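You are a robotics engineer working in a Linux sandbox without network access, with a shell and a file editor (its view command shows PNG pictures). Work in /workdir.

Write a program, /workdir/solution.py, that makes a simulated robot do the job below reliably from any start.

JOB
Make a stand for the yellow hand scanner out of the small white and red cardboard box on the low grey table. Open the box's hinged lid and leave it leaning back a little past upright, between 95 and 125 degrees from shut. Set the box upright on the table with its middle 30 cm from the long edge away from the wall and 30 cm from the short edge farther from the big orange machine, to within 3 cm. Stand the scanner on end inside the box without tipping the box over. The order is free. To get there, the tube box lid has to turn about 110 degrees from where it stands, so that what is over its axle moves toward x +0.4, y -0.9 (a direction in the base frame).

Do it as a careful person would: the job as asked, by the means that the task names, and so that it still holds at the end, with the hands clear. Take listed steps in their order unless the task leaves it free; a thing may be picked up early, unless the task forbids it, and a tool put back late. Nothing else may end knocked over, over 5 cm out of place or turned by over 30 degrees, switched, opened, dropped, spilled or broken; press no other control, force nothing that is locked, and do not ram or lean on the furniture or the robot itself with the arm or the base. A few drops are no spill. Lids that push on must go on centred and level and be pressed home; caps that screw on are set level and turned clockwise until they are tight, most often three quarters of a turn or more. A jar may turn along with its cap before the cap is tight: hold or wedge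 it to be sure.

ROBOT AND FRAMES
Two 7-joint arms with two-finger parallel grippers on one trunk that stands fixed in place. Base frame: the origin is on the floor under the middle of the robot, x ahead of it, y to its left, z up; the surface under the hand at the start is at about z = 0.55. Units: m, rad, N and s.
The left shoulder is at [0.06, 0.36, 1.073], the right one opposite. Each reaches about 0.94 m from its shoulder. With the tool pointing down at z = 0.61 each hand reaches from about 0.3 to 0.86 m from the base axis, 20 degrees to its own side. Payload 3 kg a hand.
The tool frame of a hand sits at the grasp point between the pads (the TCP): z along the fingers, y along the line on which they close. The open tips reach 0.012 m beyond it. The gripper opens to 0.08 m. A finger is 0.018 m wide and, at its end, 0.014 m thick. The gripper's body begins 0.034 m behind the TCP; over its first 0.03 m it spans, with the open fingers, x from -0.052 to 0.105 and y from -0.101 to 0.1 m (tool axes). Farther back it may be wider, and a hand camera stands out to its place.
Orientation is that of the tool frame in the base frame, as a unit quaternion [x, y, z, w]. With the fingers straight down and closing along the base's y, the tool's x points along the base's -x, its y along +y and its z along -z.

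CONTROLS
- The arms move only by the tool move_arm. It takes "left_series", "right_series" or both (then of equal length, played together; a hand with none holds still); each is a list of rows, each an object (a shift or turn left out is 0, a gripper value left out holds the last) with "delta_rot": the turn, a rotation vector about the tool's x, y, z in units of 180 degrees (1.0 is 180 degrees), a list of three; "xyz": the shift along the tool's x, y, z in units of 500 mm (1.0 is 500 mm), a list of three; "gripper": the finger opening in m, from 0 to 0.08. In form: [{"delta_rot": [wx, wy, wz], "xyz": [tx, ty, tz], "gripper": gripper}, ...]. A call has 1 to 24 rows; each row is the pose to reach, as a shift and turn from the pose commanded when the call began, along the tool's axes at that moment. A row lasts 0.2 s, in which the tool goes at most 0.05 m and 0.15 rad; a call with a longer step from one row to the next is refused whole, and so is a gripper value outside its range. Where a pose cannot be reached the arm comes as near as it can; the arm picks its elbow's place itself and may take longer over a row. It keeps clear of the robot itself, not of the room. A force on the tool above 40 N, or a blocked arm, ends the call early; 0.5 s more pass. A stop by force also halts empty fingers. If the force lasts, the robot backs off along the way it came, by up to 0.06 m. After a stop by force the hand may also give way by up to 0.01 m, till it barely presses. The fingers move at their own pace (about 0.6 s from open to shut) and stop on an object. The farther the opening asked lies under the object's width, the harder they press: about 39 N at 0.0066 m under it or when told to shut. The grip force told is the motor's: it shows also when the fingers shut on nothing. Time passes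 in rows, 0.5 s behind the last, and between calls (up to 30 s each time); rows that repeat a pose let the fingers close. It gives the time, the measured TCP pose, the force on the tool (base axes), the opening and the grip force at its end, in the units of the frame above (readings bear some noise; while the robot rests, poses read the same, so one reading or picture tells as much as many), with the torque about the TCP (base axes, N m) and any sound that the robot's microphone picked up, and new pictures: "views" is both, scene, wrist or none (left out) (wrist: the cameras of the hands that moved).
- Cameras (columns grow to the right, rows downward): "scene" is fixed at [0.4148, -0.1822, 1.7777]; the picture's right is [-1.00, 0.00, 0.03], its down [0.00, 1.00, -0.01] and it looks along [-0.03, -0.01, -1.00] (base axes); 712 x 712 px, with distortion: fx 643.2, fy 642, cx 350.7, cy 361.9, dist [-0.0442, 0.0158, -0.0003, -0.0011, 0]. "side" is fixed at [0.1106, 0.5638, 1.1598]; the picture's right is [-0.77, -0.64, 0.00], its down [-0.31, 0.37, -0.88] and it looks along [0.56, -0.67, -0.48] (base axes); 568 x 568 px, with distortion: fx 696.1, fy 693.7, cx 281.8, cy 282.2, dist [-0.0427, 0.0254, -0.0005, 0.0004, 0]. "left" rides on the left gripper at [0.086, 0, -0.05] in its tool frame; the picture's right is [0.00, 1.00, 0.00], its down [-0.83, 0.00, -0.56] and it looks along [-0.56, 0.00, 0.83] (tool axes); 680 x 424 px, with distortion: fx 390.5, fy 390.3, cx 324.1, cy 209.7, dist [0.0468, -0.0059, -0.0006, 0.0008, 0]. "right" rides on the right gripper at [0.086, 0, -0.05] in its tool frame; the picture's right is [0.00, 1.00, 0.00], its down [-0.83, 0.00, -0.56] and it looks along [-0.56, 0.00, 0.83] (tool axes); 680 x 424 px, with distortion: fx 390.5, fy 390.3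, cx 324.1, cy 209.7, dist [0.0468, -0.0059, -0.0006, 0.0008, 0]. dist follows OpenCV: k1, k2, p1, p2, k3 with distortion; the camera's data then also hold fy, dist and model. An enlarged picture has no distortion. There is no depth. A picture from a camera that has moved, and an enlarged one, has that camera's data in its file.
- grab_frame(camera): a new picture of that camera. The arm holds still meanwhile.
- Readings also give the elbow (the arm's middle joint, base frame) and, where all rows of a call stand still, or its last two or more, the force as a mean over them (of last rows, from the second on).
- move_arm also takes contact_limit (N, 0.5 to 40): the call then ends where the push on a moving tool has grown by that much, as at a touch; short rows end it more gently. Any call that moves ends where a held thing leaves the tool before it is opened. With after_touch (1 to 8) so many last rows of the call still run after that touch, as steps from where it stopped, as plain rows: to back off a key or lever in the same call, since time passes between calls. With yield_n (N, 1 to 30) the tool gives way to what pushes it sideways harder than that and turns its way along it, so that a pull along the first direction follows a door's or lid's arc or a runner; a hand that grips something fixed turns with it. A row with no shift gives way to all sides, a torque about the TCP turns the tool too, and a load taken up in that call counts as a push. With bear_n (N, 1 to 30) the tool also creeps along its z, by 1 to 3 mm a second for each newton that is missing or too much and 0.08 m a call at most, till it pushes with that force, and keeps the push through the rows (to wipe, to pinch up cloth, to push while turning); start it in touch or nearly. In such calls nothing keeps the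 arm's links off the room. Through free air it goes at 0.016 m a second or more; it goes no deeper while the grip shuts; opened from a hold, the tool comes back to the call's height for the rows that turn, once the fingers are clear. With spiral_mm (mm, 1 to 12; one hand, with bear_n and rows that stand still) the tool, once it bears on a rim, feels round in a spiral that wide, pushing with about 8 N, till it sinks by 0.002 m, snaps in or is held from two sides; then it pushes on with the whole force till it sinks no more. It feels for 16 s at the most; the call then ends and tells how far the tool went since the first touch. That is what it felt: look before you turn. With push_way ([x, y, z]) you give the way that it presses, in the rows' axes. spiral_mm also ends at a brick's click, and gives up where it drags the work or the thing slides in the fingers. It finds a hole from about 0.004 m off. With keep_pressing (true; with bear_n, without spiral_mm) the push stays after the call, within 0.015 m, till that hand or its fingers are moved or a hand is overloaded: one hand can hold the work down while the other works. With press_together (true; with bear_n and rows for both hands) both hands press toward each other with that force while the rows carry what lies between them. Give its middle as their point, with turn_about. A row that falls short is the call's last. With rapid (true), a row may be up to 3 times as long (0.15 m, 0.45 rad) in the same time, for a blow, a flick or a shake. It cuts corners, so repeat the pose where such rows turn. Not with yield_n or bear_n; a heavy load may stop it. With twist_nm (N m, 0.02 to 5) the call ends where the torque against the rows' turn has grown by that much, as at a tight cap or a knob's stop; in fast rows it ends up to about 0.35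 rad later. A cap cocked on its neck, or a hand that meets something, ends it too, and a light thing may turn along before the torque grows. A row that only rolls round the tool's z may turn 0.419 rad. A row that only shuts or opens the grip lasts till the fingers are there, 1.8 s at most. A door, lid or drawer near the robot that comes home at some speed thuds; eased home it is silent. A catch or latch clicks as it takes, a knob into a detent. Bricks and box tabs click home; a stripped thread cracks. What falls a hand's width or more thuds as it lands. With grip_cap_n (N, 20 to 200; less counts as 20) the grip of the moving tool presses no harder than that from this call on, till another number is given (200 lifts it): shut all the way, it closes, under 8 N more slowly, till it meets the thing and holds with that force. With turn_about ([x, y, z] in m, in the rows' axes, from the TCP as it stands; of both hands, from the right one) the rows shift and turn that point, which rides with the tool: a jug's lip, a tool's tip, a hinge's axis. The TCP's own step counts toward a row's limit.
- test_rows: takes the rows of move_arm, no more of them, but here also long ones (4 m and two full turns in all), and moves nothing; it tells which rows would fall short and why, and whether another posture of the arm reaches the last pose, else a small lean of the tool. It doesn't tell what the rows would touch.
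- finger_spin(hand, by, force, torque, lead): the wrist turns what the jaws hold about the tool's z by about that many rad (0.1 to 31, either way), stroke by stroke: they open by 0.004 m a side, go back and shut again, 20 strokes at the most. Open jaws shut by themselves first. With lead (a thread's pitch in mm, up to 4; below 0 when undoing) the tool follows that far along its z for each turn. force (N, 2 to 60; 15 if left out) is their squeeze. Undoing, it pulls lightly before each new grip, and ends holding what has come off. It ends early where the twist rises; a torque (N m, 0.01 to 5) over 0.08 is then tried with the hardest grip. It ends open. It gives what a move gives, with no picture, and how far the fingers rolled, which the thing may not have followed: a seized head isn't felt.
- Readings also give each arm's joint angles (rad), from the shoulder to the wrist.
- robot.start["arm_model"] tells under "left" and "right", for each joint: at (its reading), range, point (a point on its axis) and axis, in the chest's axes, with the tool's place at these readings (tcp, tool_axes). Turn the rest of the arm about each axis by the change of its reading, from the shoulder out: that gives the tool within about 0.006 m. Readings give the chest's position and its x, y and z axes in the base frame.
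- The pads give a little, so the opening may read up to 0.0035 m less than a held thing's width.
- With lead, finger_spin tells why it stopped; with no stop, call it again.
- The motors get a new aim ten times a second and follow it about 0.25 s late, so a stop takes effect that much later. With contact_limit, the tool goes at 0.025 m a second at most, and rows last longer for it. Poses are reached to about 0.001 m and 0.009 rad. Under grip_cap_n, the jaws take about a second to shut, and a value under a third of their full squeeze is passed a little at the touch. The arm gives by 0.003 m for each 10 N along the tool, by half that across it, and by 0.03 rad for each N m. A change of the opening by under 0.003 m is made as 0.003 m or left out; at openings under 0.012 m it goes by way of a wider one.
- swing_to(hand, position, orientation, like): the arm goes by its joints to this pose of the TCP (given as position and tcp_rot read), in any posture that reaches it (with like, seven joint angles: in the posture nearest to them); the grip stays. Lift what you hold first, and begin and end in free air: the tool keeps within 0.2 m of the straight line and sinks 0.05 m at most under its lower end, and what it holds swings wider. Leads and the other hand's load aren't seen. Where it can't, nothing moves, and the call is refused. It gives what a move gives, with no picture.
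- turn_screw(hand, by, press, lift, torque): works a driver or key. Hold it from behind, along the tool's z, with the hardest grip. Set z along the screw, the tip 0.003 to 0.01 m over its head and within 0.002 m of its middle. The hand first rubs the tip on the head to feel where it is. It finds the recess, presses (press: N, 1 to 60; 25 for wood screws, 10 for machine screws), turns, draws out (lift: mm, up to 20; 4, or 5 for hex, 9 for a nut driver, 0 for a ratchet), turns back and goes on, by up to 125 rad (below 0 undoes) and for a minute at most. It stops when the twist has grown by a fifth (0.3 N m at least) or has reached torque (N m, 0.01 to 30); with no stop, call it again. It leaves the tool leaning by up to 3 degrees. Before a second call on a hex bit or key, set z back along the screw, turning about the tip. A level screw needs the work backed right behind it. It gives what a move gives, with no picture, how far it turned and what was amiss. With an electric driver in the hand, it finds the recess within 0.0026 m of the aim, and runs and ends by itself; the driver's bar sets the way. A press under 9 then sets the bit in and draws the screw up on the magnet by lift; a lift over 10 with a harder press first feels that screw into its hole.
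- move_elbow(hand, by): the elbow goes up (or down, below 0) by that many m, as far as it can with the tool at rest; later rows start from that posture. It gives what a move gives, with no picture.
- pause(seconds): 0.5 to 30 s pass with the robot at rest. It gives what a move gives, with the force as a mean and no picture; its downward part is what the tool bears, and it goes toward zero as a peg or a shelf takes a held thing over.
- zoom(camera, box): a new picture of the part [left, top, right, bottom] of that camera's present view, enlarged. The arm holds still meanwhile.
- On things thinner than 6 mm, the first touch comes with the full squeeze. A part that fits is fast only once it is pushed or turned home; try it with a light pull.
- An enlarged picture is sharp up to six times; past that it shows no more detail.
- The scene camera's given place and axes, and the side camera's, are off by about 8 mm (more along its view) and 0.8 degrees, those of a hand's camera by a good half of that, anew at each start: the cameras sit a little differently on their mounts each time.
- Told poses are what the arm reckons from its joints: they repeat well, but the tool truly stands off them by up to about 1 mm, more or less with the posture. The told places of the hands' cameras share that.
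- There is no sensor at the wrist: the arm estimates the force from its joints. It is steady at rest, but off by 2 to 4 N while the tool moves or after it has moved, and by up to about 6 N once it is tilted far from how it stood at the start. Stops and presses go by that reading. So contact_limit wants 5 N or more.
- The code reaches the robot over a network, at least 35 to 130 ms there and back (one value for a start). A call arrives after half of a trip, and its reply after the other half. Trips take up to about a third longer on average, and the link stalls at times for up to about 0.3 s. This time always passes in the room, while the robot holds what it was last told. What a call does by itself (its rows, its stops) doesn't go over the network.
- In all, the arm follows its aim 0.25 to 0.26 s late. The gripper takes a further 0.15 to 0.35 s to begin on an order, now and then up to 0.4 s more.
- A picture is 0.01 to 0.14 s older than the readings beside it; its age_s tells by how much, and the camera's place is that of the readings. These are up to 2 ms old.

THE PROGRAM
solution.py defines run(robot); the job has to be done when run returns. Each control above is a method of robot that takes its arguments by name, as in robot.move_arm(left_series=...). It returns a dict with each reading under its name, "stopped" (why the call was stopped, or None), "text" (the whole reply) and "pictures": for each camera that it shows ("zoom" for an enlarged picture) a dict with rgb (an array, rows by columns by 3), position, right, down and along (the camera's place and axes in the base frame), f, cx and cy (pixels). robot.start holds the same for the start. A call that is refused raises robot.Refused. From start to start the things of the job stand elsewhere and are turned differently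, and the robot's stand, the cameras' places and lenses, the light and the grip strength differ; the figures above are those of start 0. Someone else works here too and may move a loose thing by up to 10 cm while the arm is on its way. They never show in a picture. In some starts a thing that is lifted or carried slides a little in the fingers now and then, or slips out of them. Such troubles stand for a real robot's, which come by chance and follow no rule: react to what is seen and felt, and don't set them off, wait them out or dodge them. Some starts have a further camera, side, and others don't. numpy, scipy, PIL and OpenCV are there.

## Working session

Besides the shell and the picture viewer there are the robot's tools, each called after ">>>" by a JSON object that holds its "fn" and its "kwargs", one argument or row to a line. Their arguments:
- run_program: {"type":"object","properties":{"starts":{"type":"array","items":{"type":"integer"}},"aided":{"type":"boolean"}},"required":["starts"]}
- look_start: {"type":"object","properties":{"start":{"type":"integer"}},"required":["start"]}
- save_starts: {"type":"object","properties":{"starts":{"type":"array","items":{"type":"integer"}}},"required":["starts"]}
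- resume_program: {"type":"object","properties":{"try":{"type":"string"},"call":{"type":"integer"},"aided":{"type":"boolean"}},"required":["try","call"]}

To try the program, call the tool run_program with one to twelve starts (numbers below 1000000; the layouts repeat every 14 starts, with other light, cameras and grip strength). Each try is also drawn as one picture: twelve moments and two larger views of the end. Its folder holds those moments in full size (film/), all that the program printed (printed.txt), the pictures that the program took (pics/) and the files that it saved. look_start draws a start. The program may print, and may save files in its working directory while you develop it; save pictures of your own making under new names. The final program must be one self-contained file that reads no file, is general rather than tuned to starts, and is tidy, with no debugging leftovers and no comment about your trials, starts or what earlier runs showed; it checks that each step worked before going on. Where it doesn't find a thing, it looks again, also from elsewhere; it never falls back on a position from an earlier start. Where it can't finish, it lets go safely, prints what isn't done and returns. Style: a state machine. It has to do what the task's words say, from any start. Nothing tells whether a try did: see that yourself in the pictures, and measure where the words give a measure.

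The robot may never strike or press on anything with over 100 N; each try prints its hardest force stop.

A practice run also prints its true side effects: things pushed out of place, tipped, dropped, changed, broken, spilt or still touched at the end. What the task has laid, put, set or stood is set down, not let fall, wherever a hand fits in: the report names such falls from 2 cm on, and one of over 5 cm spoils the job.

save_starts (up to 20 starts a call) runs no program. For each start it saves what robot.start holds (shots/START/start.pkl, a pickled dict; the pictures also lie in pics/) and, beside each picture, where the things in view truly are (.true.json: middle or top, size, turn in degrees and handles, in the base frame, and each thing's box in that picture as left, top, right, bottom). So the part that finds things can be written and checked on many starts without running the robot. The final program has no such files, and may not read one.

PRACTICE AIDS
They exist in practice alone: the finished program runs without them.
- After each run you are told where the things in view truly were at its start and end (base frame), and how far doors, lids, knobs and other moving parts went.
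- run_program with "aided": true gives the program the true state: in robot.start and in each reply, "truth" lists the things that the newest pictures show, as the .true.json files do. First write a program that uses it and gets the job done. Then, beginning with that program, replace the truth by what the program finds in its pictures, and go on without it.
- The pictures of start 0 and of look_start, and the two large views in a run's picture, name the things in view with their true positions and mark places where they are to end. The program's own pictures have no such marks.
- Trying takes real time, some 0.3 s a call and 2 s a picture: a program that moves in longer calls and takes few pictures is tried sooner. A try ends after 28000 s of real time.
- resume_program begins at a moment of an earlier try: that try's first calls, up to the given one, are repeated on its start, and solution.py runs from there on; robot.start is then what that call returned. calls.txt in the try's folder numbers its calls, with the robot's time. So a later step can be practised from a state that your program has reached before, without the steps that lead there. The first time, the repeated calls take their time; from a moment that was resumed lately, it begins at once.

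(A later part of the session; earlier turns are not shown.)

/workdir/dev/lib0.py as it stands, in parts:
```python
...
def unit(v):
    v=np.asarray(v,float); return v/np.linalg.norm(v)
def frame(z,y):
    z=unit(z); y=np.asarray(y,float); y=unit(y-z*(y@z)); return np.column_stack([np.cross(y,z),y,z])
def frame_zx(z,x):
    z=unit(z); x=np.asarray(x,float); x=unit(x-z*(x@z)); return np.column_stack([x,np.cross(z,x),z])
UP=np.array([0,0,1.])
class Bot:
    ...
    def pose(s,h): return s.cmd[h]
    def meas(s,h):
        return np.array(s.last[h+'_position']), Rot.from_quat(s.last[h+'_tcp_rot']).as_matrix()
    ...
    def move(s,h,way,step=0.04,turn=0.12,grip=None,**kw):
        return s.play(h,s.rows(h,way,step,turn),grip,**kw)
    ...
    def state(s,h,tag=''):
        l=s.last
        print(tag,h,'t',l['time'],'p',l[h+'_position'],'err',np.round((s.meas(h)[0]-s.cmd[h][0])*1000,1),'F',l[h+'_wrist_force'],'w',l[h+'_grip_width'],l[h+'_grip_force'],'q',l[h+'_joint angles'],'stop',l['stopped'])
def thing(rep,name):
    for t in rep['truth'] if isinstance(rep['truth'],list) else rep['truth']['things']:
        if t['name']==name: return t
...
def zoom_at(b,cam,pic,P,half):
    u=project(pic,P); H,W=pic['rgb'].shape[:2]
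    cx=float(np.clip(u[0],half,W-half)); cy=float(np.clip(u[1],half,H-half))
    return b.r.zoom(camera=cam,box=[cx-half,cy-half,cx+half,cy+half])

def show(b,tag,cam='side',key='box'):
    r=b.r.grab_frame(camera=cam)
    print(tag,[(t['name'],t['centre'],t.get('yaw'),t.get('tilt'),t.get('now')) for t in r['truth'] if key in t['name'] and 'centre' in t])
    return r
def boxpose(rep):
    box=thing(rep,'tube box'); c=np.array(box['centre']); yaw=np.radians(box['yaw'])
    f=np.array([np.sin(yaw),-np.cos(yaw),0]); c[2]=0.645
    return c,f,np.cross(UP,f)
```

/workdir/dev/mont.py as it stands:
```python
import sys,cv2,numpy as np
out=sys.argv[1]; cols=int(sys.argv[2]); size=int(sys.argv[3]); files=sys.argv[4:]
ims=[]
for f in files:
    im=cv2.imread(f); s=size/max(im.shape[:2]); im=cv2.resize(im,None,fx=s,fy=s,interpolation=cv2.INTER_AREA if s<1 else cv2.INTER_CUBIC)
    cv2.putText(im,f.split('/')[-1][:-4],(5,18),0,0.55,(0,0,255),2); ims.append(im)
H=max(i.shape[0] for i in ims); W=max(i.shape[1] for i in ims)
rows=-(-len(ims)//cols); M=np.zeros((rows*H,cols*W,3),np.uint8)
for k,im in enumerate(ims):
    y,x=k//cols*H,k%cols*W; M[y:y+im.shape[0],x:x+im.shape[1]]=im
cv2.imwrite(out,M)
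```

```bash
cd /workdir; cat runs/004_start10/printed.txt | cut -c1-260 | head -50; cat runs/004_start10/calls.txt | head -60 | tr '\n' ';'
```

```text
 left t 6.2 p [0.6722, 0.044, 0.6362] err [ 0.  -0.1 -0.1] F [-0.3, 0.1, 1.2] w 0.05 0.0 q [0.267, 1.162, 0.213, 1.496, 0.817, 0.394, 1.227] stop None
tilt 30 pushed [('tube box lid', [0.678, -0.041, 0.646], None, None, -0.0), ('tube box', [0.678, -0.042, 0.597], -176.0, 0, None)]
tilt 30 up [('tube box lid', [0.678, -0.041, 0.647], None, None, 1.0), ('tube box', [0.678, -0.043, 0.597], -176.0, 0, None)]
tilt 30 up2 [('tube box lid', [0.679, -0.054, 0.668], None, None, 23.5), ('tube box', [0.679, -0.05, 0.597], -176.0, 0, None)]
tilt 30 off [('tube box lid', [0.679, -0.054, 0.668], None, None, 23.5), ('tube box', [0.679, -0.05, 0.597], -176.0, 0, None)]
tilt 30 later [('tube box lid', [0.679, -0.054, 0.668], None, None, 23.5), ('tube box', [0.679, -0.05, 0.597], -176.0, 0, None)]
stopped stopped in row 13 (left hand): the force on the tool passed its limit at 40 N (the readings are from after the stop); the commanded pose is now the measured one
tilt 30 shut [('tube box lid', [0.678, -0.049, 0.646], None, None, -0.0), ('tube box', [0.679, -0.05, 0.597], -176.0, 0, None)]
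 left t 30.3 p [0.6737, 0.0325, 0.6386] err [0.5 0.2 0.2] F [0.3, 0.7, 0.6] w 0.05 0.0 q [0.438, 1.154, 0.047, 1.461, 0.667, 0.433, 1.497] stop None
tilt 20 pushed [('tube box lid', [0.679, -0.052, 0.646], None, None, -0.0), ('tube box', [0.679, -0.054, 0.597], -176.0, 0, None)]
tilt 20 up [('tube box lid', [0.679, -0.053, 0.647], None, None, 1.3), ('tube box', [0.679, -0.054, 0.597], -176.0, 0, None)]
tilt 20 up2 [('tube box lid', [0.68, -0.067, 0.667], None, None, 22.7), ('tube box', [0.68, -0.063, 0.597], -176.0, 0, None)]
tilt 20 off [('tube box lid', [0.68, -0.067, 0.667], None, None, 22.7), ('tube box', [0.68, -0.063, 0.597], -176.0, 0, None)]
tilt 20 later [('tube box lid', [0.68, -0.067, 0.667], None, None, 22.7), ('tube box', [0.68, -0.063, 0.597], -176.0, 0, None)]
tilt 20 shut [('tube box lid', [0.68, -0.063, 0.646], None, None, -0.0), ('tube box', [0.68, -0.064, 0.597], -176.0, 0, None)]
 left t 54.5 p [0.6743, 0.0171, 0.64] err [-0.  -0.1 -0.3] F [0.2, -1.4, 1.2] w 0.05 0.1 q [0.602, 1.183, -0.119, 1.384, 0.513, 0.531, 1.763] stop None
tilt 10 pushed [('tube box lid', [0.68, -0.066, 0.646], None, None, -0.0), ('tube box', [0.68, -0.067, 0.597], -176.0, 0, None)]
tilt 10 up [('tube box lid', [0.681, -0.067, 0.649], None, None, 2.6), ('tube box', [0.681, -0.068, 0.597], -176.0, 0, None)]
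tilt 10 up2 [('tube box lid', [0.681, -0.081, 0.667], None, None, 22.3), ('tube box', [0.681, -0.078, 0.597], -176.0, 0, None)]
tilt 10 off [('tube box lid', [0.681, -0.081, 0.667], None, None, 22.3), ('tube box', [0.681, -0.078, 0.597], -176.0, 0, None)]
tilt 10 later [('tube box lid', [0.681, -0.081, 0.667], None, None, 22.3), ('tube box', [0.681, -0.078, 0.597], -176.0, 0, None)]
tilt 10 shut [('tube box lid', [0.682, -0.076, 0.646], None, None, -0.0), ('tube box', [0.682, -0.078, 0.597], -176.0, 0, None)]
 left t 78.8 p [0.6825, -0.0777, 0.6629] err [ 0.5  0.3 -0.1] F [-0.3, 0.0, 1.0] w 0.0799 0.0 q [0.829, 1.422, -0.412, 0.88, 0.522, 0.92, 2.072] stop None
stopped stopped in row 5 (left hand): the force on the tool changed by as much as was asked; the commanded pose now lies on the row's line, as far along as the tool got
 left t 80.5 p [0.683, -0.0782, 0.6593] err [0. 0. 0.] F [0.0, 0.2, 0.1] w 0.0799 0.1 q [0.824, 1.44, -0.41, 0.855, 0.518, 0.925, 2.079] stop stopped in row 5 (left hand): the force on the tool changed by as much as was asked; the commanded pose now lies on th
time: 80.5
left_position: [0.683, -0.0782, 0.6593]
left_tcp_rot: [0.732, -0.681, 0.001, 0.001]
left_wrist_force: [0.0, 0.2, 0.1]
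left_ft_torque: [-0.17, 0.02, 0.2]
left_grip_width: 0.0799
left_grip_force: 0.1
left_joint angles: [0.824, 1.44, -0.41, 0.855, 0.518, 0.925, 2.079]
left_elbow: [0.3039, 0.1449, 1.0389]
right_position: [0.4204, -0.45, 0.8999]
right_tcp_rot: [0.001, 1.0, 0.0, 0.0]
right_wrist_force: [-0.2, -0.1, 0.0]
right_ft_torque: [-0.07, -0.18, 0.12]
right_grip_width: 0.0799
right_grip_force: 0.1
right_joint angles: [-0.051, -0.195, -0.211, 2.812, -0.082, 0.522, -0.185]
right_elbow: [0.0771, -0.3781, 1.399]
left joints allow a turn about the tool's z of: [6.109, 0.0]
chest position: [-0.0001, 0.0001, 1.0729]
chest axes: [[1.0, 0.0, 0.0], [0.0, 1.0, 0.0], [0.0, 0.0, 1.0]]
stops so far: 1, the hardest at 40 N
stopped in row 5 (left hand): the force on the tool changed by as much as was asked; the commanded pose now lies on the row's line, as far along as the tool got
 left t 82.4 p [0.6237, -0.078, 0.6593] err [0.7 0.2 0. ] F [1.8, 0.8, 3.8] w 0.0799 0.1 q [0.956, 1.241, -0.387, 1.269, 0.557, 0.74, 2.026] stop None
drag x [('tube box lid', [0.627, -0.077, 0.646], None, None, -0.0), ('tube box', [0.627, -0.079, 0.597], -177.0, 0, None)]
 left t 84.1 p [0.6239, -0.1267, 0.6592] err [ 0.2  1.3 -0.1] F [-0.7, 2.6, 4.8] w 0.0799 0.0 q [1.031, 1.393, -0.531, 1.018, 0.689, 0.892, 2.093] stop None
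1 2.0 s move_arm;2 6.2 s move_arm;3 7.5 s move_arm;4 7.6 s grab_frame;5 9.0 s move_arm;6 9.1 s grab_frame;7 11.9 s move_arm;8 11.9 s grab_frame;9 13.3 s move_arm;10 13.4 s grab_frame;11 23.9 s pause;12 24.0 s grab_frame;13 27.4 s move_arm;14 28.5 s move_arm;15 28.6 s grab_frame;16 30.3 s move_arm;17 31.8 s move_arm;18 31.9 s grab_frame;19 33.3 s move_arm;20 33.4 s grab_frame;21 36.1 s move_arm;22 36.2 s grab_frame;23 37.6 s move_arm;24 37.7 s grab_frame;25 48.3 s pause;26 48.3 s grab_frame;27 51.5 s move_arm;28 52.7 s move_arm;29 52.8 s grab_frame;30 54.5 s move_arm;31 55.9 s move_arm;32 55.9 s grab_frame;33 57.3 s move_arm;34 57.4 s grab_frame;35 60.2 s move_arm;36 60.2 s grab_frame;37 61.6 s move_arm;38 61.7 s grab_frame;39 72.3 s pause;40 72.3 s grab_frame;41 75.5 s move_arm;42 76.7 s move_arm;43 76.8 s grab_frame;44 78.8 s move_arm;45 80.5 s move_arm;46 82.4 s move_arm;47 82.5 s grab_frame;48 84.1 s move_arm;49 84.2 s grab_frame;50 87.0 s move_arm;51 87.0 s grab_frame;52 90.0 s move_arm;53 90.1 s grab_frame;54 93.8 s swing_to;55 95.6 s swing_to;56 95.7 s grab_frame;
```

View /workdir/runs/004_start10/film.png

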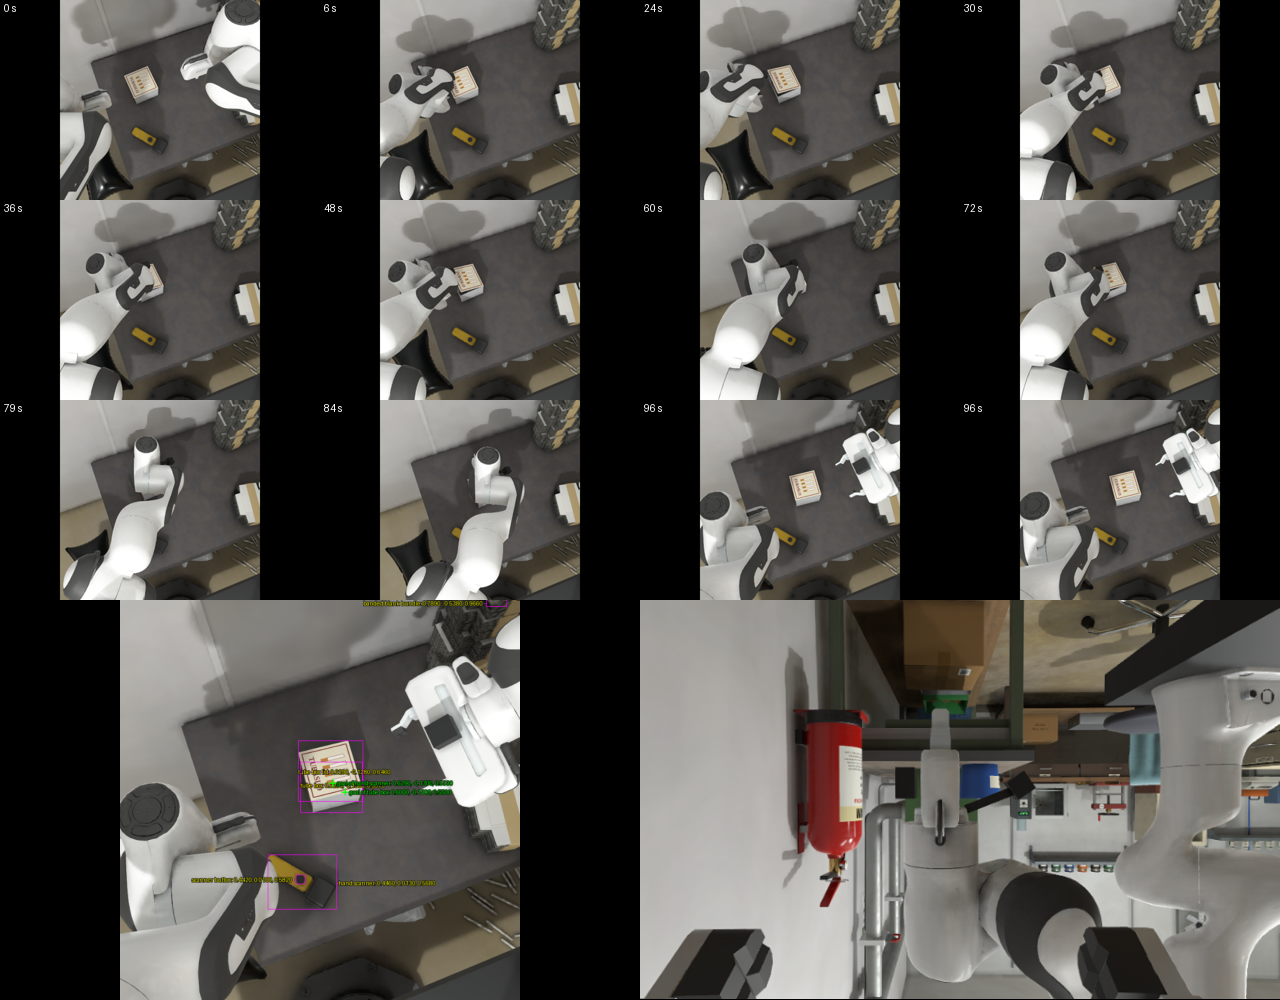

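```bash
cd /workdir; cat > dev/kin0.py <<'EOF'
import numpy as np, pickle
from scipy.spatial.transform import Rotation as Rot
class Chain:
    def __init__(s,start,hand):
        m=start['arm_model'][hand]
        C=np.array(start['chest axes']).T; o=np.array(start['chest position'])
        s.q0=np.array(m['at']); s.lo,s.hi=np.array(m['range']).T
        s.pt=np.array(m['point'])@C.T+o; s.ax=np.array(m['axis'])@C.T; s.ax/=np.linalg.norm(s.ax,axis=1)[:,None]
        s.tcp=C@m['tcp']+o; s.R=Rot.from_matrix(C@np.array(m['tool_axes']).T).as_matrix()
    def links(s,q):
        q=np.atleast_2d(q); R=np.broadcast_to(np.eye(3),(len(q),3,3)); t=np.zeros((len(q),3)); Rs=[];ts=[]
        for j in range(7):
            r=Rot.from_rotvec((q[:,j]-s.q0[j])[:,None]*s.ax[j]).as_matrix()
            t=t+np.einsum('nij,nj->ni',R,s.pt[j]-r@s.pt[j]); R=R@r; Rs.append(R); ts.append(t)
        return np.stack(Rs,1),np.stack(ts,1)
    def fk(s,q):
        R,t=s.links(q); p=R[:,6]@s.tcp+t[:,6]
        ax=np.einsum('nkij,kj->nki',R,s.ax); pt=np.einsum('nkij,kj->nki',R,s.pt)+t
        J=np.concatenate([np.cross(ax,p[:,None]-pt),ax],2).transpose(0,2,1)
        return p,R[:,6]@s.R,J
    def track(s,q,p1,R1,n=30):
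        p0,R0,_=s.fk(q); p0=p0[0];R0=R0[0]; w=Rot.from_matrix(R1@R0.T).as_rotvec()
        for k in range(1,n+1):
            P=p0+(p1-p0)*k/n; RR=Rot.from_rotvec(w*k/n).as_matrix()@R0
            for _ in range(2):
                p,R,J=s.fk(q); e=np.r_[P-p[0],Rot.from_matrix(RR@R[0].T).as_rotvec()]
                q=q+np.linalg.pinv(J[0])@e
        return q
if __name__=='__main__':
    np.set_printoptions(precision=3,suppress=True)
    st=pickle.load(open('shots/10/start.pkl','rb'))
    c=Chain(st,'left')
    seq=[st['left_joint angles'],[0.138, 1.21, 0.298, 1.463, 1.141, 0.522, 0.824],[0.176, 1.162, 0.3, 1.478, 1.131, 0.51, 0.892],[0.414, 1.141, 0.258, 1.29, 1.016, 0.501, 1.255]]
    seq2=[st['left_joint angles'],[0.267, 1.162, 0.213, 1.496, 0.817, 0.394, 1.227],[0.438, 1.154, 0.047, 1.461, 0.667, 0.433, 1.497],[0.602, 1.183, -0.119, 1.384, 0.513, 0.531, 1.763],[0.829, 1.422, -0.412, 0.88, 0.522, 0.92, 2.072],[0.956, 1.241, -0.387, 1.269, 0.557, 0.74, 2.026],[1.031, 1.393, -0.531, 1.018, 0.689, 0.892, 2.093],[0.995, 1.37, -0.459, 1.026, 0.607, 0.866, 1.316]]
    for S in (seq,seq2):
      for a,b in zip(S,S[1:]):
        p,R,_=c.fk(np.array(b)); print(p[0],np.array(b),c.track(np.array(a),p[0],R[0])-b)
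    for h in ('left','right'):
        c=Chain(st,h); R,t=c.links(np.zeros(7)); print(h); print(np.einsum('kij,kj->ki',R[0],c.pt)+t[0]); print(np.einsum('kij,kj->ki',R[0],c.ax)); print(c.fk(np.zeros(7))[:2])
EOF
python3 dev/kin0.py; ls runs/004_start10/pics | tail -4
```

```text
[0.673 0.05  0.632] [0.138 1.21  0.298 1.463 1.141 0.522 0.824] [-0.044  0.013  0.055  0.006 -0.067 -0.034  0.023]
[0.674 0.025 0.659] [0.176 1.162 0.3   1.478 1.131 0.51  0.892] [ 0.002 -0.    -0.002 -0.     0.003  0.001 -0.001]
[ 0.683 -0.114  0.739] [0.414 1.141 0.258 1.29  1.016 0.501 1.255] [ 0.007 -0.001 -0.01  -0.001  0.011  0.005 -0.004]
[0.672 0.044 0.637] [0.267 1.162 0.213 1.496 0.817 0.394 1.227] [-0.011  0.002  0.013  0.002 -0.02  -0.007  0.01 ]
[0.674 0.033 0.639] [0.438 1.154 0.047 1.461 0.667 0.433 1.497] [ 0.019  0.    -0.021 -0.004  0.034  0.01  -0.018]
[0.674 0.017 0.64 ] [ 0.602  1.183 -0.119  1.384  0.513  0.531  1.763] [ 0.017  0.003 -0.021 -0.003  0.033  0.007 -0.016]
[ 0.683 -0.077  0.663] [ 0.829  1.422 -0.412  0.88   0.522  0.92   2.072] [-0.066 -0.027  0.132  0.01  -0.164 -0.028  0.053]
[ 0.623 -0.078  0.659] [ 0.956  1.241 -0.387  1.269  0.557  0.74   2.026] [ 0.004  0.002 -0.006 -0.001  0.008  0.002 -0.004]
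[ 0.624 -0.126  0.659] [ 1.031  1.393 -0.531  1.018  0.689  0.892  2.093] [-0.071 -0.039  0.13   0.013 -0.164 -0.041  0.055]
[ 0.623 -0.128  0.659] [ 0.995  1.37  -0.459  1.026  0.607  0.866  1.316] [-0.019 -0.01   0.034  0.003 -0.043 -0.01   0.015]
left
[[ 0.06   0.36   1.073]
 [ 0.06   0.36   1.073]
 [ 0.06   0.36   1.389]
 [ 0.143  0.36   1.389]
 [ 0.06   0.36   1.773]
 [ 0.06   0.36   1.773]
 [-0.028  0.36   1.88 ]]
[[ 0.  0. -1.]
 [ 0.  1.  0.]
 [-0.  0. -1.]
 [ 0.  1.  0.]
 [-0.  0. -1.]
 [ 0.  1. -0.]
 [-0. -0. -1.]]
(array([[-0.028,  0.36 ,  1.98 ]]), array([[[ 1.,  0.,  0.],
        [-0.,  1.,  0.],
        [-0., -0.,  1.]]]))
right
[[ 0.06  -0.36   1.073]
 [ 0.06  -0.36   1.073]
 [ 0.06  -0.36   1.389]
 [ 0.142 -0.36   1.389]
 [ 0.06  -0.36   1.773]
 [ 0.06  -0.36   1.773]
 [-0.028 -0.36   1.88 ]]
[[ 0.  0.  1.]
 [ 0.  1.  0.]
 [ 0.  0.  1.]
 [ 0.  1.  0.]
 [ 0. -0.  1.]
 [ 0.  1.  0.]
 [-0. -0.  1.]]
(array([[-0.028, -0.36 ,  1.98 ]]), array([[[ 1.,  0., -0.],
        [-0.,  1., -0.],
        [ 0.,  0.,  1.]]]))
065_side.json
065_side.png
069_right.json
069_right.png
```

```bash
cd /workdir; cat > dev/ov.py <<'EOF'
import sys; sys.path.insert(0,'dev')
from kin0 import *
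import cv2,json
from PIL import Image
BALLS=[(2,0,0,0.2,0.07),(3,0.0825,0.045,0.316,0.065),(3,0.0825,-0.045,0.316,0.065),(3,0.01,0,0.41,0.065),(4,0,0.01,0.49,0.06),(4,0,0.07,0.57,0.045),(4,0,0.085,0.635,0.045),(4,0,0.075,0.70,0.058),
(5,0,0,0.70,0.06),(5,-0.088,0,0.668,0.055),(5,-0.088,0,0.73,0.055),(6,-0.088,0,0.78,0.05),(6,-0.088,0.06,0.785,0.035),(6,-0.088,-0.06,0.785,0.035)]
for y in (-0.078,-0.04,0,0.04,0.078): BALLS.append((6,-0.088,y,0.907-0.062,0.03))
BALLS+= [(6,-0.088+0.089,0,0.907-0.055,0.022),(6,-0.088-0.038,0,0.907-0.068,0.02)]
def balls(c,q,sg):
    R0,t0=c.links(np.zeros(7)); R,t=c.links(np.array(q)); out=[]
    for l,x,y,z,r in BALLS:
        P=c.pt[0]+[x,y*sg,z]; P=R0[0,l].T@(P-t0[0,l]); out.append((R[0,l]@P+t[0,l],r))
    return out
def draw(im,pic,B,s=1):
    for P,r in B:
        d=P-pic['position']; z=d@pic['along']
        if z<0.08: continue
        x,y=d@pic['right']/z,d@pic['down']/z; r2=x*x+y*y
        if r2>1.5: continue
        k=1+pic['dist'][0]*r2+pic['dist'][1]*r2*r2
        cv2.circle(im,(int(s*(pic['f']*x*k+pic['cx'])),int(s*(pic['fy']*y*k+pic['cy']))),int(s*pic['f']*r/z),(255,0,0),1)
ims=[]
for i in (0,4,6,9):
    st=pickle.load(open(f'shots/{i}/start.pkl','rb')); pic=st['pictures']['scene']; im=pic['rgb'].copy()
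    for h,sg in (('left',-1),('right',1)): draw(im,pic,balls(Chain(st,h),st[h+'_joint angles'],sg))
    ims.append(im)
st=pickle.load(open(f'shots/10/start.pkl','rb'))
pic={k:np.array(v) if isinstance(v,list) else v for k,v in json.load(open('runs/004_start10/pics/069_right.json')).items()}
im=cv2.resize(np.array(Image.open('runs/004_start10/pics/069_right.png').convert('RGB')),None,fx=3,fy=3,interpolation=cv2.INTER_CUBIC)
draw(im,pic,balls(Chain(st,'left'),[0.988, 0.265, -0.51, 2.436, 0.278, 0.487, 0.246],-1),3)
Image.fromarray(np.hstack([np.vstack([np.hstack(ims[:2]),np.hstack(ims[2:])]),np.pad(im[:,650:1500],((0,1424-1272),(0,0),(0,0)))])).save('view/m.png')
EOF
python3 dev/ov.py
```

```text
(no output)
```

View /workdir/view/m.png

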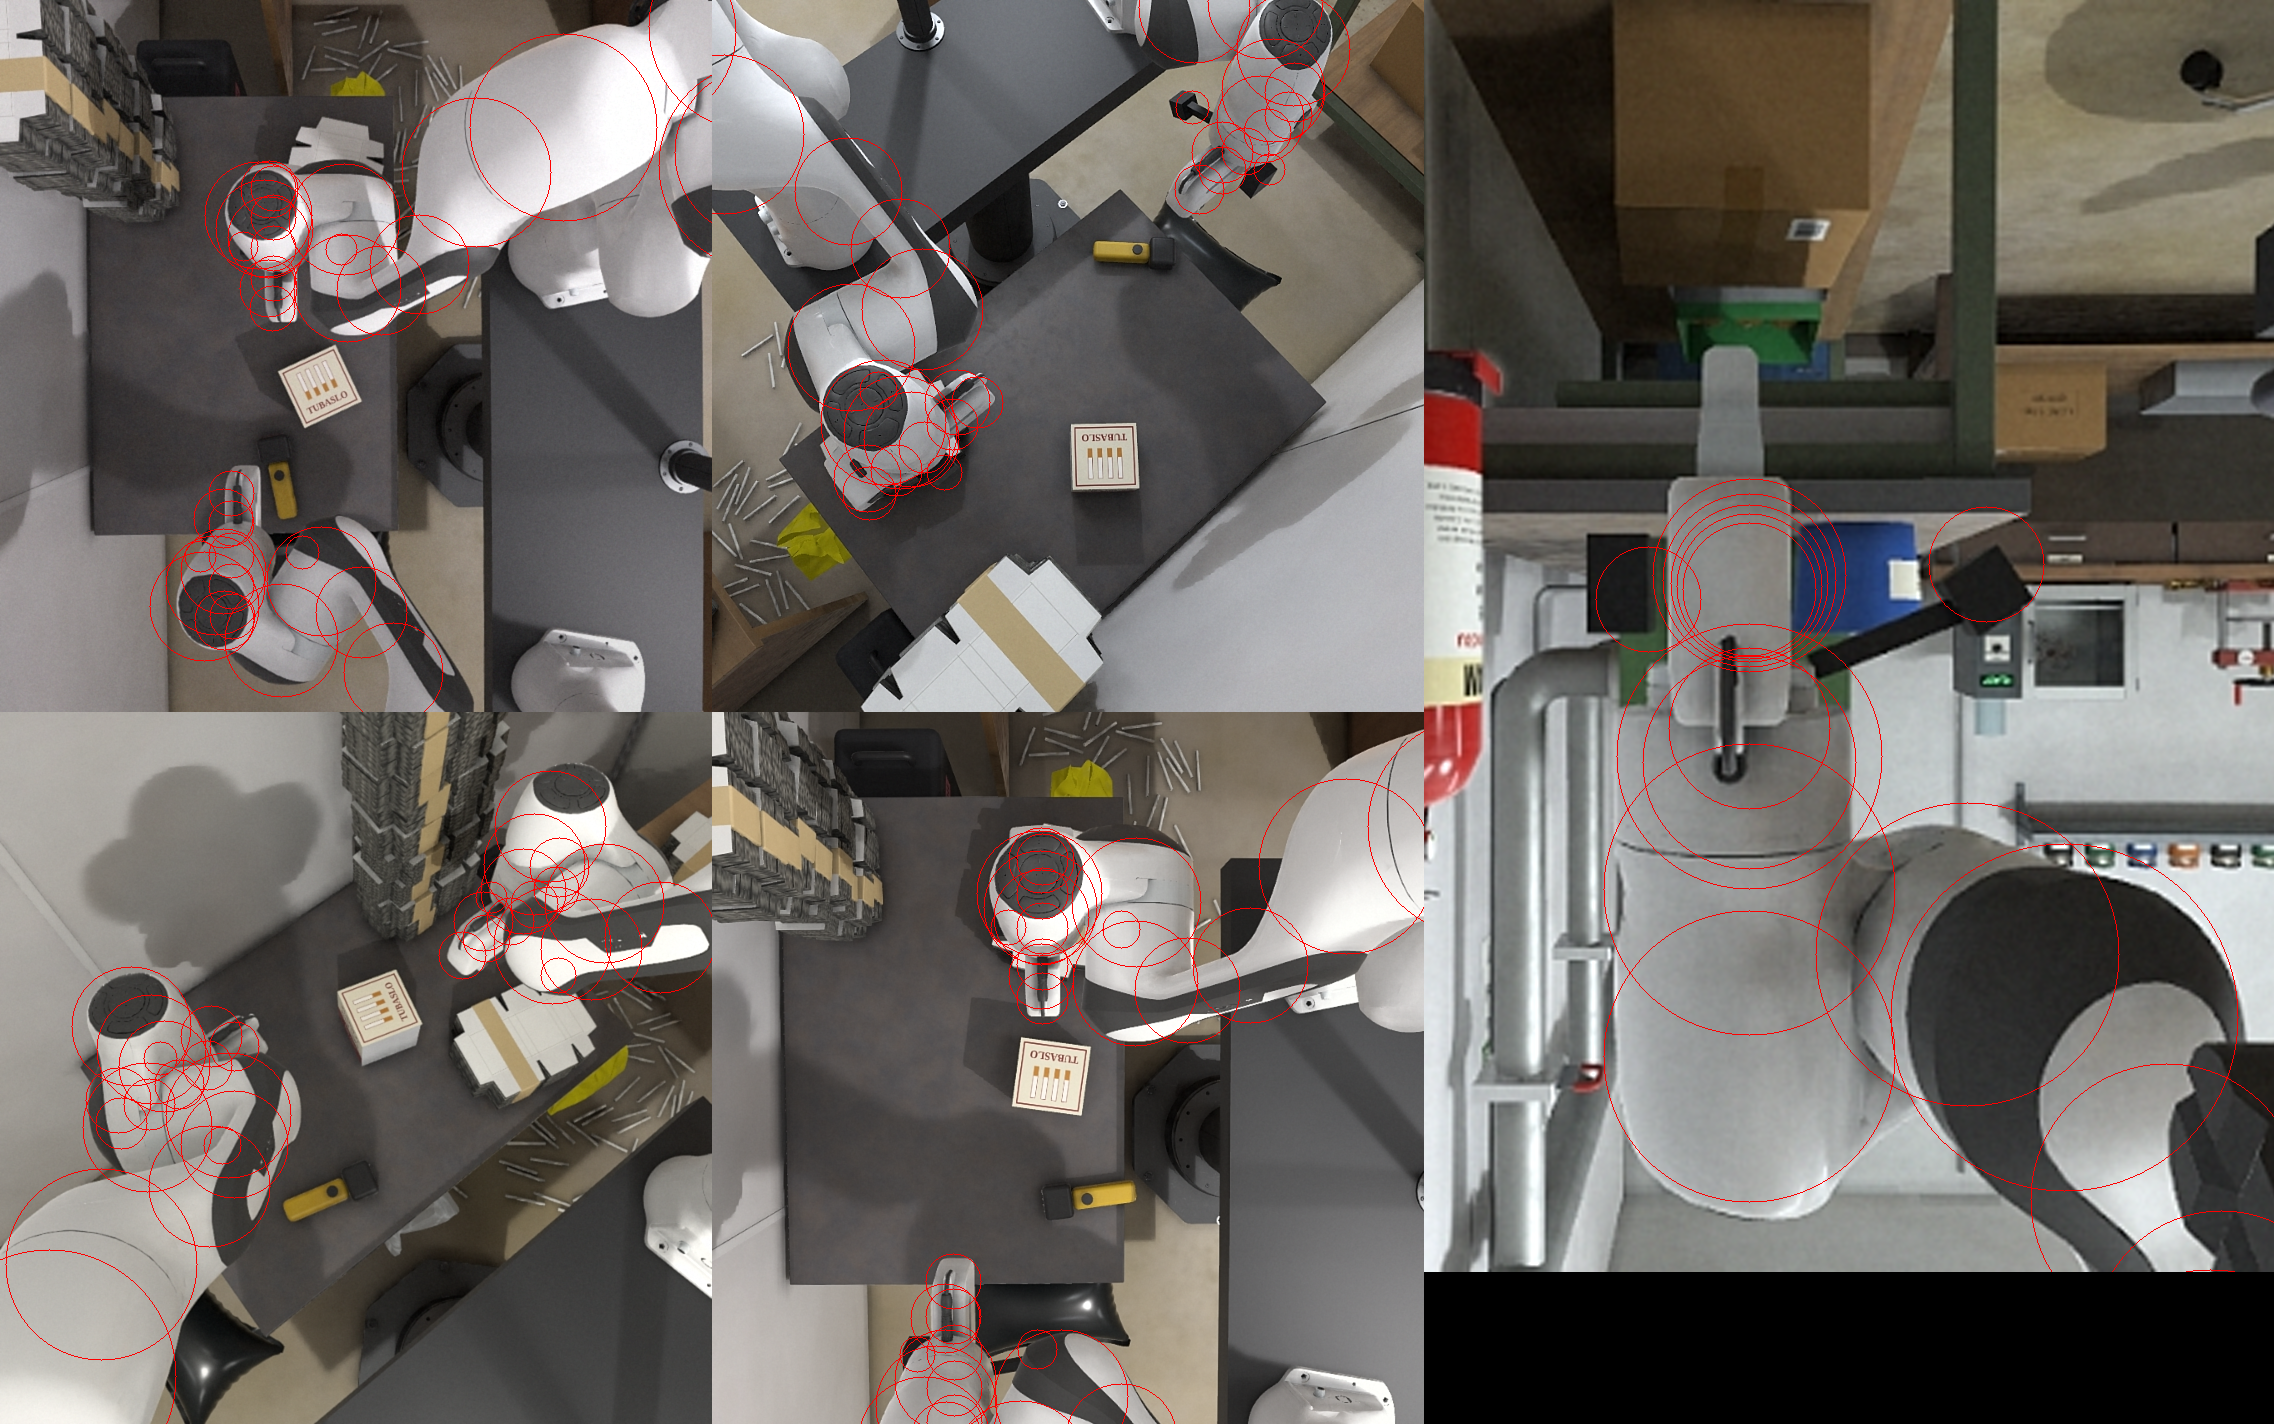

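```bash
cd /workdir; cat > dev/exp4.py <<'EOF'
CAMP=np.array([0.086,0,-0.05]); CAMD=unit([-0.5632,0,0.8264])
def view_pose(target,dist,az,down):
    """camera looks at target, heading az (deg), pitched down by down (deg)"""
    az,down=np.radians([az,down]); hd=np.array([np.cos(az),np.sin(az),0])
    al=hd*np.cos(down)-UP*np.sin(down); y=np.cross(UP,hd)
    Rc=frame(al,y); R=Rc@frame(CAMD,[0,1,0]).T
    return np.asarray(target)-al*dist-R@CAMP,R
DATA=[]
def keep(b,tag,r,cam,h='left'):
    DATA.append((tag,r['pictures'][cam],b.meas(h),r.get('truth')))
    pickle.dump(DATA,open('data4.pkl','wb'))
def run(robot):
    b=Bot(robot); h='left'
    b.move('right',[([0.42,-0.45,0.9],None)])
    c,f,a=boxpose(robot.start); sc=thing(robot.start,'hand scanner'); s=np.array(sc['centre']); y=np.radians(sc['yaw']); u=np.array([np.cos(y),np.sin(y),0])
    for az,down,dist in ((-30,60,0.25),(30,65,0.25),(-90,65,0.25),(-86,88,0.19)):
        r=b.move(h,[view_pose(c,dist,az,down)],views='wrist'); b.state(h); keep(b,'lid',r,h)
    r=zoom_at(b,h,r['pictures'][h],c,140); keep(b,'lidzoom',r,'zoom')
    for az,down,dist in ((-50,88,0.22),(-50,50,0.25),(20,60,0.25),(-110,60,0.25)):
        r=b.move(h,[view_pose(s,dist,az,down)],views='wrist'); b.state(h); keep(b,'sc',r,h)
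    r=b.move(h,[view_pose([0.42,0.03,0.55],0.5,-30,85)],views='wrist'); b.state(h); keep(b,'table',r,h)
    t=np.radians(45); L=0.022
    R=frame_zx(u*np.sin(t)-UP*np.cos(t),UP); g=s-u*(0.08-L); g[2]=0.568
    b.move(h,[(g+UP*0.15,R)]); b.state(h)
    r=b.move(h,[(g+UP*0.06,R)],views='wrist'); b.state(h); keep(b,'pre',r,h)
    r=b.move(h,[(g,R)],step=0.015,views='wrist'); b.state(h); keep(b,'at',r,h); show(b,'at',key='scanner')
    r=b.move(h,[(g,R)],grip=0.0,views='wrist'); b.state(h); keep(b,'shut',r,h); show(b,'shut',key='scanner')
    r=b.move(h,[(g+UP*0.04,R)],step=0.015,views='wrist'); b.state(h); keep(b,'lift',r,h); r=show(b,'lift',key='scanner'); zoom_at(b,'side',r['pictures']['side'],g,110)
    b.last=robot.pause(seconds=3); b.state(h); show(b,'lift2',key='scanner')
    H=unit([-0.7,-0.7,0]); R2=frame_zx(-UP*np.sin(t)-H*np.cos(t),-UP); g2=np.array([0.48,0.0,0.55+0.16-L])
    r=b.move(h,[(g2+UP*0.03,R2)],step=0.015,turn=0.08,views='wrist'); b.state(h); keep(b,'turned',r,h); r=show(b,'turned',key='scanner'); zoom_at(b,'side',r['pictures']['side'],g2-UP*0.04,110)
    r=b.move(h,[(g2-UP*0.01,R2)],step=0.004,contact_limit=6,views='wrist'); b.state(h); keep(b,'down',r,h); show(b,'down',key='scanner')
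    p,R2=b.pose(h)
    r=b.move(h,[(p,R2)],grip=0.07); b.state(h); show(b,'open',key='scanner')
    r=b.move(h,[(p-R2[:,2]*0.08,R2)],step=0.015,views='wrist'); keep(b,'off',r,h); r=show(b,'off',key='scanner'); zoom_at(b,'side',r['pictures']['side'],g2-UP*0.04,110)
    robot.pause(seconds=5); show(b,'later',key='scanner')
EOF
cat dev/lib0.py dev/exp4.py > solution.py
```

```text
(no output)
```

>>> {"fn": "run_program", "kwargs": {
  "starts": [10],
  "aided": true
}}

```text
start 10: the program ran to its end; ended at 56 s after 34 calls; force stops 0; side effects: none; picture: runs/005_start10/film.png
truly, at the start (base frame, m): tube box lid middle [0.678, -0.038, 0.646], turned to -0.0 degrees (shut 0.0, open 150.0); tube box middle [0.678, -0.039, 0.597], turned -176.0 degrees; low table top [0.6, -0.28, 0.55], turned 180.0 degrees; hand scanner middle [0.446, 0.013, 0.568], turned -141.0 degrees; banded blank bundle middle [0.781, -0.54, 1.03], turned -88.0 degrees; banded blank bundle middle [0.789, -0.538, 0.966], turned -87.0 degrees; banded blank bundle middle [0.784, -0.533, 1.094], turned -87.0 degrees; scanner button middle [0.442, 0.01, 0.582], slid to -0.0 (shut 0.0, open 0.003); banded blank bundle middle [0.788, -0.563, 0.902], turned -94.0 degrees
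truly, at the end (base frame, m): tube box lid middle [0.678, -0.038, 0.646], turned to -0.0 degrees (shut 0.0, open 150.0); tube box middle [0.678, -0.039, 0.597], turned -176.0 degrees; low table top [0.6, -0.28, 0.55], turned 180.0 degrees; hand scanner middle [0.496, 0.013, 0.63], turned -139.0 degrees; scanner button middle [0.485, 0.004, 0.625], slid to -0.0 (shut 0.0, open 0.003); banded blank bundle middle [0.42, -0.505, 0.587], turned -102.0 degrees; banded blank bundle middle [0.789, -0.538, 0.966], turned -87.0 degrees; banded blank bundle middle [0.788, -0.563, 0.902], turned -94.0 degrees; banded blank bundle middle [0.788, -0.558, 0.838], turned -92.0 degrees; banded blank bundle middle [0.781, -0.54, 1.03], turned -88.0 degrees; banded blank bundle middle [0.78, -0.567, 0.774], turned -90.0 degrees; banded blank bundle middle [0.784, -0.533, 1.094], turned -87.0 degrees; banded blank bundle middle [0.79, -0.558, 0.71], turned -90.0 degrees
truly, parts that move: tube box lid turns from 0 (shut) to 150 (open) degrees: -0 at the start, -0 to -0 on the way, -0 at the end; scanner button slides from 0 (shut) to 3 (open) mm: -0 at the start, -0 to -0 on the way, -0 at the end
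8, 0.0518, 0.5725] err [2.7 2.3 4.5] F [-0.9, 1.6, -0.9] w 0.0799 0.0 q [-0.019, 1.314, 0.442, 1.616, 0.374, 0.822, 0.492] stop None
at [('hand scanner', [0.446, 0.013, 0.568], -141.0, 0, None), ('scanner button', [0.442, 0.01, 0.582], None, None, -0.0)]
 left t 33.8 p [0.4933, 0.0519, 0.5727] err [2.2 2.4 4.7] F [-0.9, 2.7, 1.6] w 0.0364 44.1 q [-0.019, 1.312, 0.44, 1.618, 0.375, 0.822, 0.494] stop None
shut [('hand scanner', [0.445, 0.013, 0.57], -142.0, 4, None), ('scanner button', [0.441, 0.011, 0.584], None, None, -0.0)]
 left t 35.1 p [0.4934, 0.0583, 0.6116] err [2.3 8.8 3.6] F [-1.1, 1.4, -3.0] w 0.0356 44.4 q [-0.051, 1.201, 0.456, 1.728, 0.389, 0.822, 0.499] stop None
lift [('hand scanner', [0.446, 0.019, 0.606], -141.0, 7, None), ('scanner button', [0.441, 0.017, 0.619], None, None, -0.0)]
 left t 38.9 p [0.4934, 0.0581, 0.612] err [2.3 8.6 4. ] F [-1.6, 1.6, -3.5] w 0.0356 43.7 q [-0.052, 1.199, 0.457, 1.73, 0.389, 0.82, 0.499] stop None
lift2 [('hand scanner', [0.446, 0.019, 0.606], -141.0, 7, None), ('scanner button', [0.44, 0.017, 0.62], None, None, -0.0)]
 left t 43.5 p [0.4812, 0.0256, 0.728] err [ 1.2 25.6 10. ] F [0.3, -1.4, 0.0] w 0.0356 43.3 q [1.806, 1.103, -0.86, 2.194, 0.316, 0.297, 1.719] stop None
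turned [('hand scanner', [0.489, 0.024, 0.667], -34.0, 91, None), ('scanner button', [0.479, 0.014, 0.662], None, None, -0.0)]
stopped stopped in row 11 (left hand): the force on the tool changed by as much as was asked; the commanded pose now lies on the row's line, as far along as the tool got
 left t 46.5 p [0.4809, 0.02, 0.6945] err [0. 0. 0.] F [1.1, -0.4, 1.1] w 0.0356 44.4 q [1.778, 1.185, -0.815, 2.128, 0.333, 0.286, 1.759] stop stopped in row 11 (left hand): the force on the tool changed by as much as was asked; the commanded pose now lies on the row's line, as far along as the tool got
down [('hand scanner', [0.489, 0.019, 0.633], -29.0, 92, None), ('scanner button', [0.48, 0.009, 0.628], None, None, -0.0)]
 left t 48.0 p [0.4809, 0.0199, 0.6945] err [ 0.  -0.1  0. ] F [1.4, -0.7, 0.8] w 0.0698 0.4 q [1.778, 1.187, -0.815, 2.128, 0.332, 0.286, 1.759] stop None
open [('hand scanner', [0.497, 0.014, 0.63], -98.0, 90, None), ('scanner button', [0.487, 0.005, 0.625], None, None, -0.0)]
off [('hand scanner', [0.496, 0.013, 0.63], -139.0, 90, None), ('scanner button', [0.485, 0.004, 0.625], None, None, -0.0)]
later [('hand scanner', [0.496, 0.013, 0.63], -139.0, 90, None), ('scanner button', [0.485, 0.004, 0.625], None, None, -0.0)]
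```

```bash
cd /workdir; head -12 runs/005_start10/printed.txt | cut -c1-220; ls runs/005_start10; python3 dev/mont.py view/m.png 4 520 $(ls runs/005_start10/pics/*.png | grep -v 000_ | grep -v side)
```

```text
 left t 4.4 p [0.6405, -0.0178, 0.8048] err [-0.3 -0.3 -0.4] F [-0.4, 1.0, -0.4] w 0.0799 0.0 q [0.438, 0.833, 0.168, 1.518, -0.162, 0.88, 0.143] stop None
 left t 6.8 p [0.6524, -0.053, 0.8089] err [-0.6  0.4  0.5] F [-1.2, 0.5, -0.2] w 0.0799 0.1 q [0.539, 0.915, 0.054, 1.346, 0.12, 0.96, 1.028] stop None
 left t 11.0 p [0.6778, -0.0098, 0.8086] err [-0.2  0.4  0.2] F [-0.1, -0.1, 0.6] w 0.0799 0.0 q [0.38, 0.939, 0.258, 1.323, -0.412, 1.025, -0.787] stop None
 left t 12.5 p [0.6791, -0.0537, 0.7688] err [-1.6 24.6 22.1] F [-0.8, 0.1, 1.3] w 0.0799 0.0 q [0.635, 1.447, 0.134, 0.459, -0.443, 1.536, -0.771] stop None
 left t 14.8 p [0.4706, 0.0067, 0.7126] err [-0.  23.1 12.9] F [-0.1, 1.3, 0.1] w 0.0799 0.0 q [0.344, 0.881, 0.389, 1.777, -0.377, 1.026, 0.028] stop None
 left t 16.6 p [0.4036, 0.0926, 0.7189] err [ 2.7 25.9  0.6] F [0.3, -0.9, 0.1] w 0.0799 0.1 q [0.363, 0.609, 0.094, 2.552, -0.635, -0.208, 0.178] stop None
 left t 19.4 p [0.4065, 0.0266, 0.7379] err [ 0.9 28.3  9.7] F [0.3, 0.2, 0.2] w 0.0799 0.1 q [0.374, 0.567, 0.321, 2.431, 0.012, 0.117, 0.951] stop None
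 left t 23.8 p [0.4628, 0.0794, 0.7305] err [ 2.1 26.   2.3] F [0.1, -0.3, 0.5] w 0.0799 0.1 q [0.021, 0.661, 0.426, 2.318, -0.923, 0.248, -0.682] stop None
 left t 26.9 p [0.4269, 0.0874, 0.9656] err [ 0.8 60.9  3.2] F [0.2, 1.0, 0.1] w 0.0799 0.1 q [-0.099, 0.148, 0.705, 2.169, 0.045, 1.286, 0.016] stop None
 left t 29.7 p [0.4933, 0.0734, 0.721] err [ 2.2 23.9  3. ] F [-1.0, 1.6, 0.4] w 0.0799 0.0 q [-0.131, 0.908, 0.506, 1.939, 0.438, 0.904, 0.538] stop None
 left t 30.9 p [0.4943, 0.0603, 0.6319] err [ 3.2 10.8  3.9] F [1.0, 1.3, -0.5] w 0.0799 0.1 q [-0.072, 1.15, 0.469, 1.768, 0.389, 0.834, 0.511] stop None
 left t 32.3 p [0.4938, 0.0518, 0.5725] err [2.7 2.3 4.5] F [-0.9, 1.6, -0.9] w 0.0799 0.0 q [-0.019, 1.314, 0.442, 1.616, 0.374, 0.822, 0.492] stop None
calls.txt
data4.pkl
film
film.png
pics
printed.txt
solution.py
```

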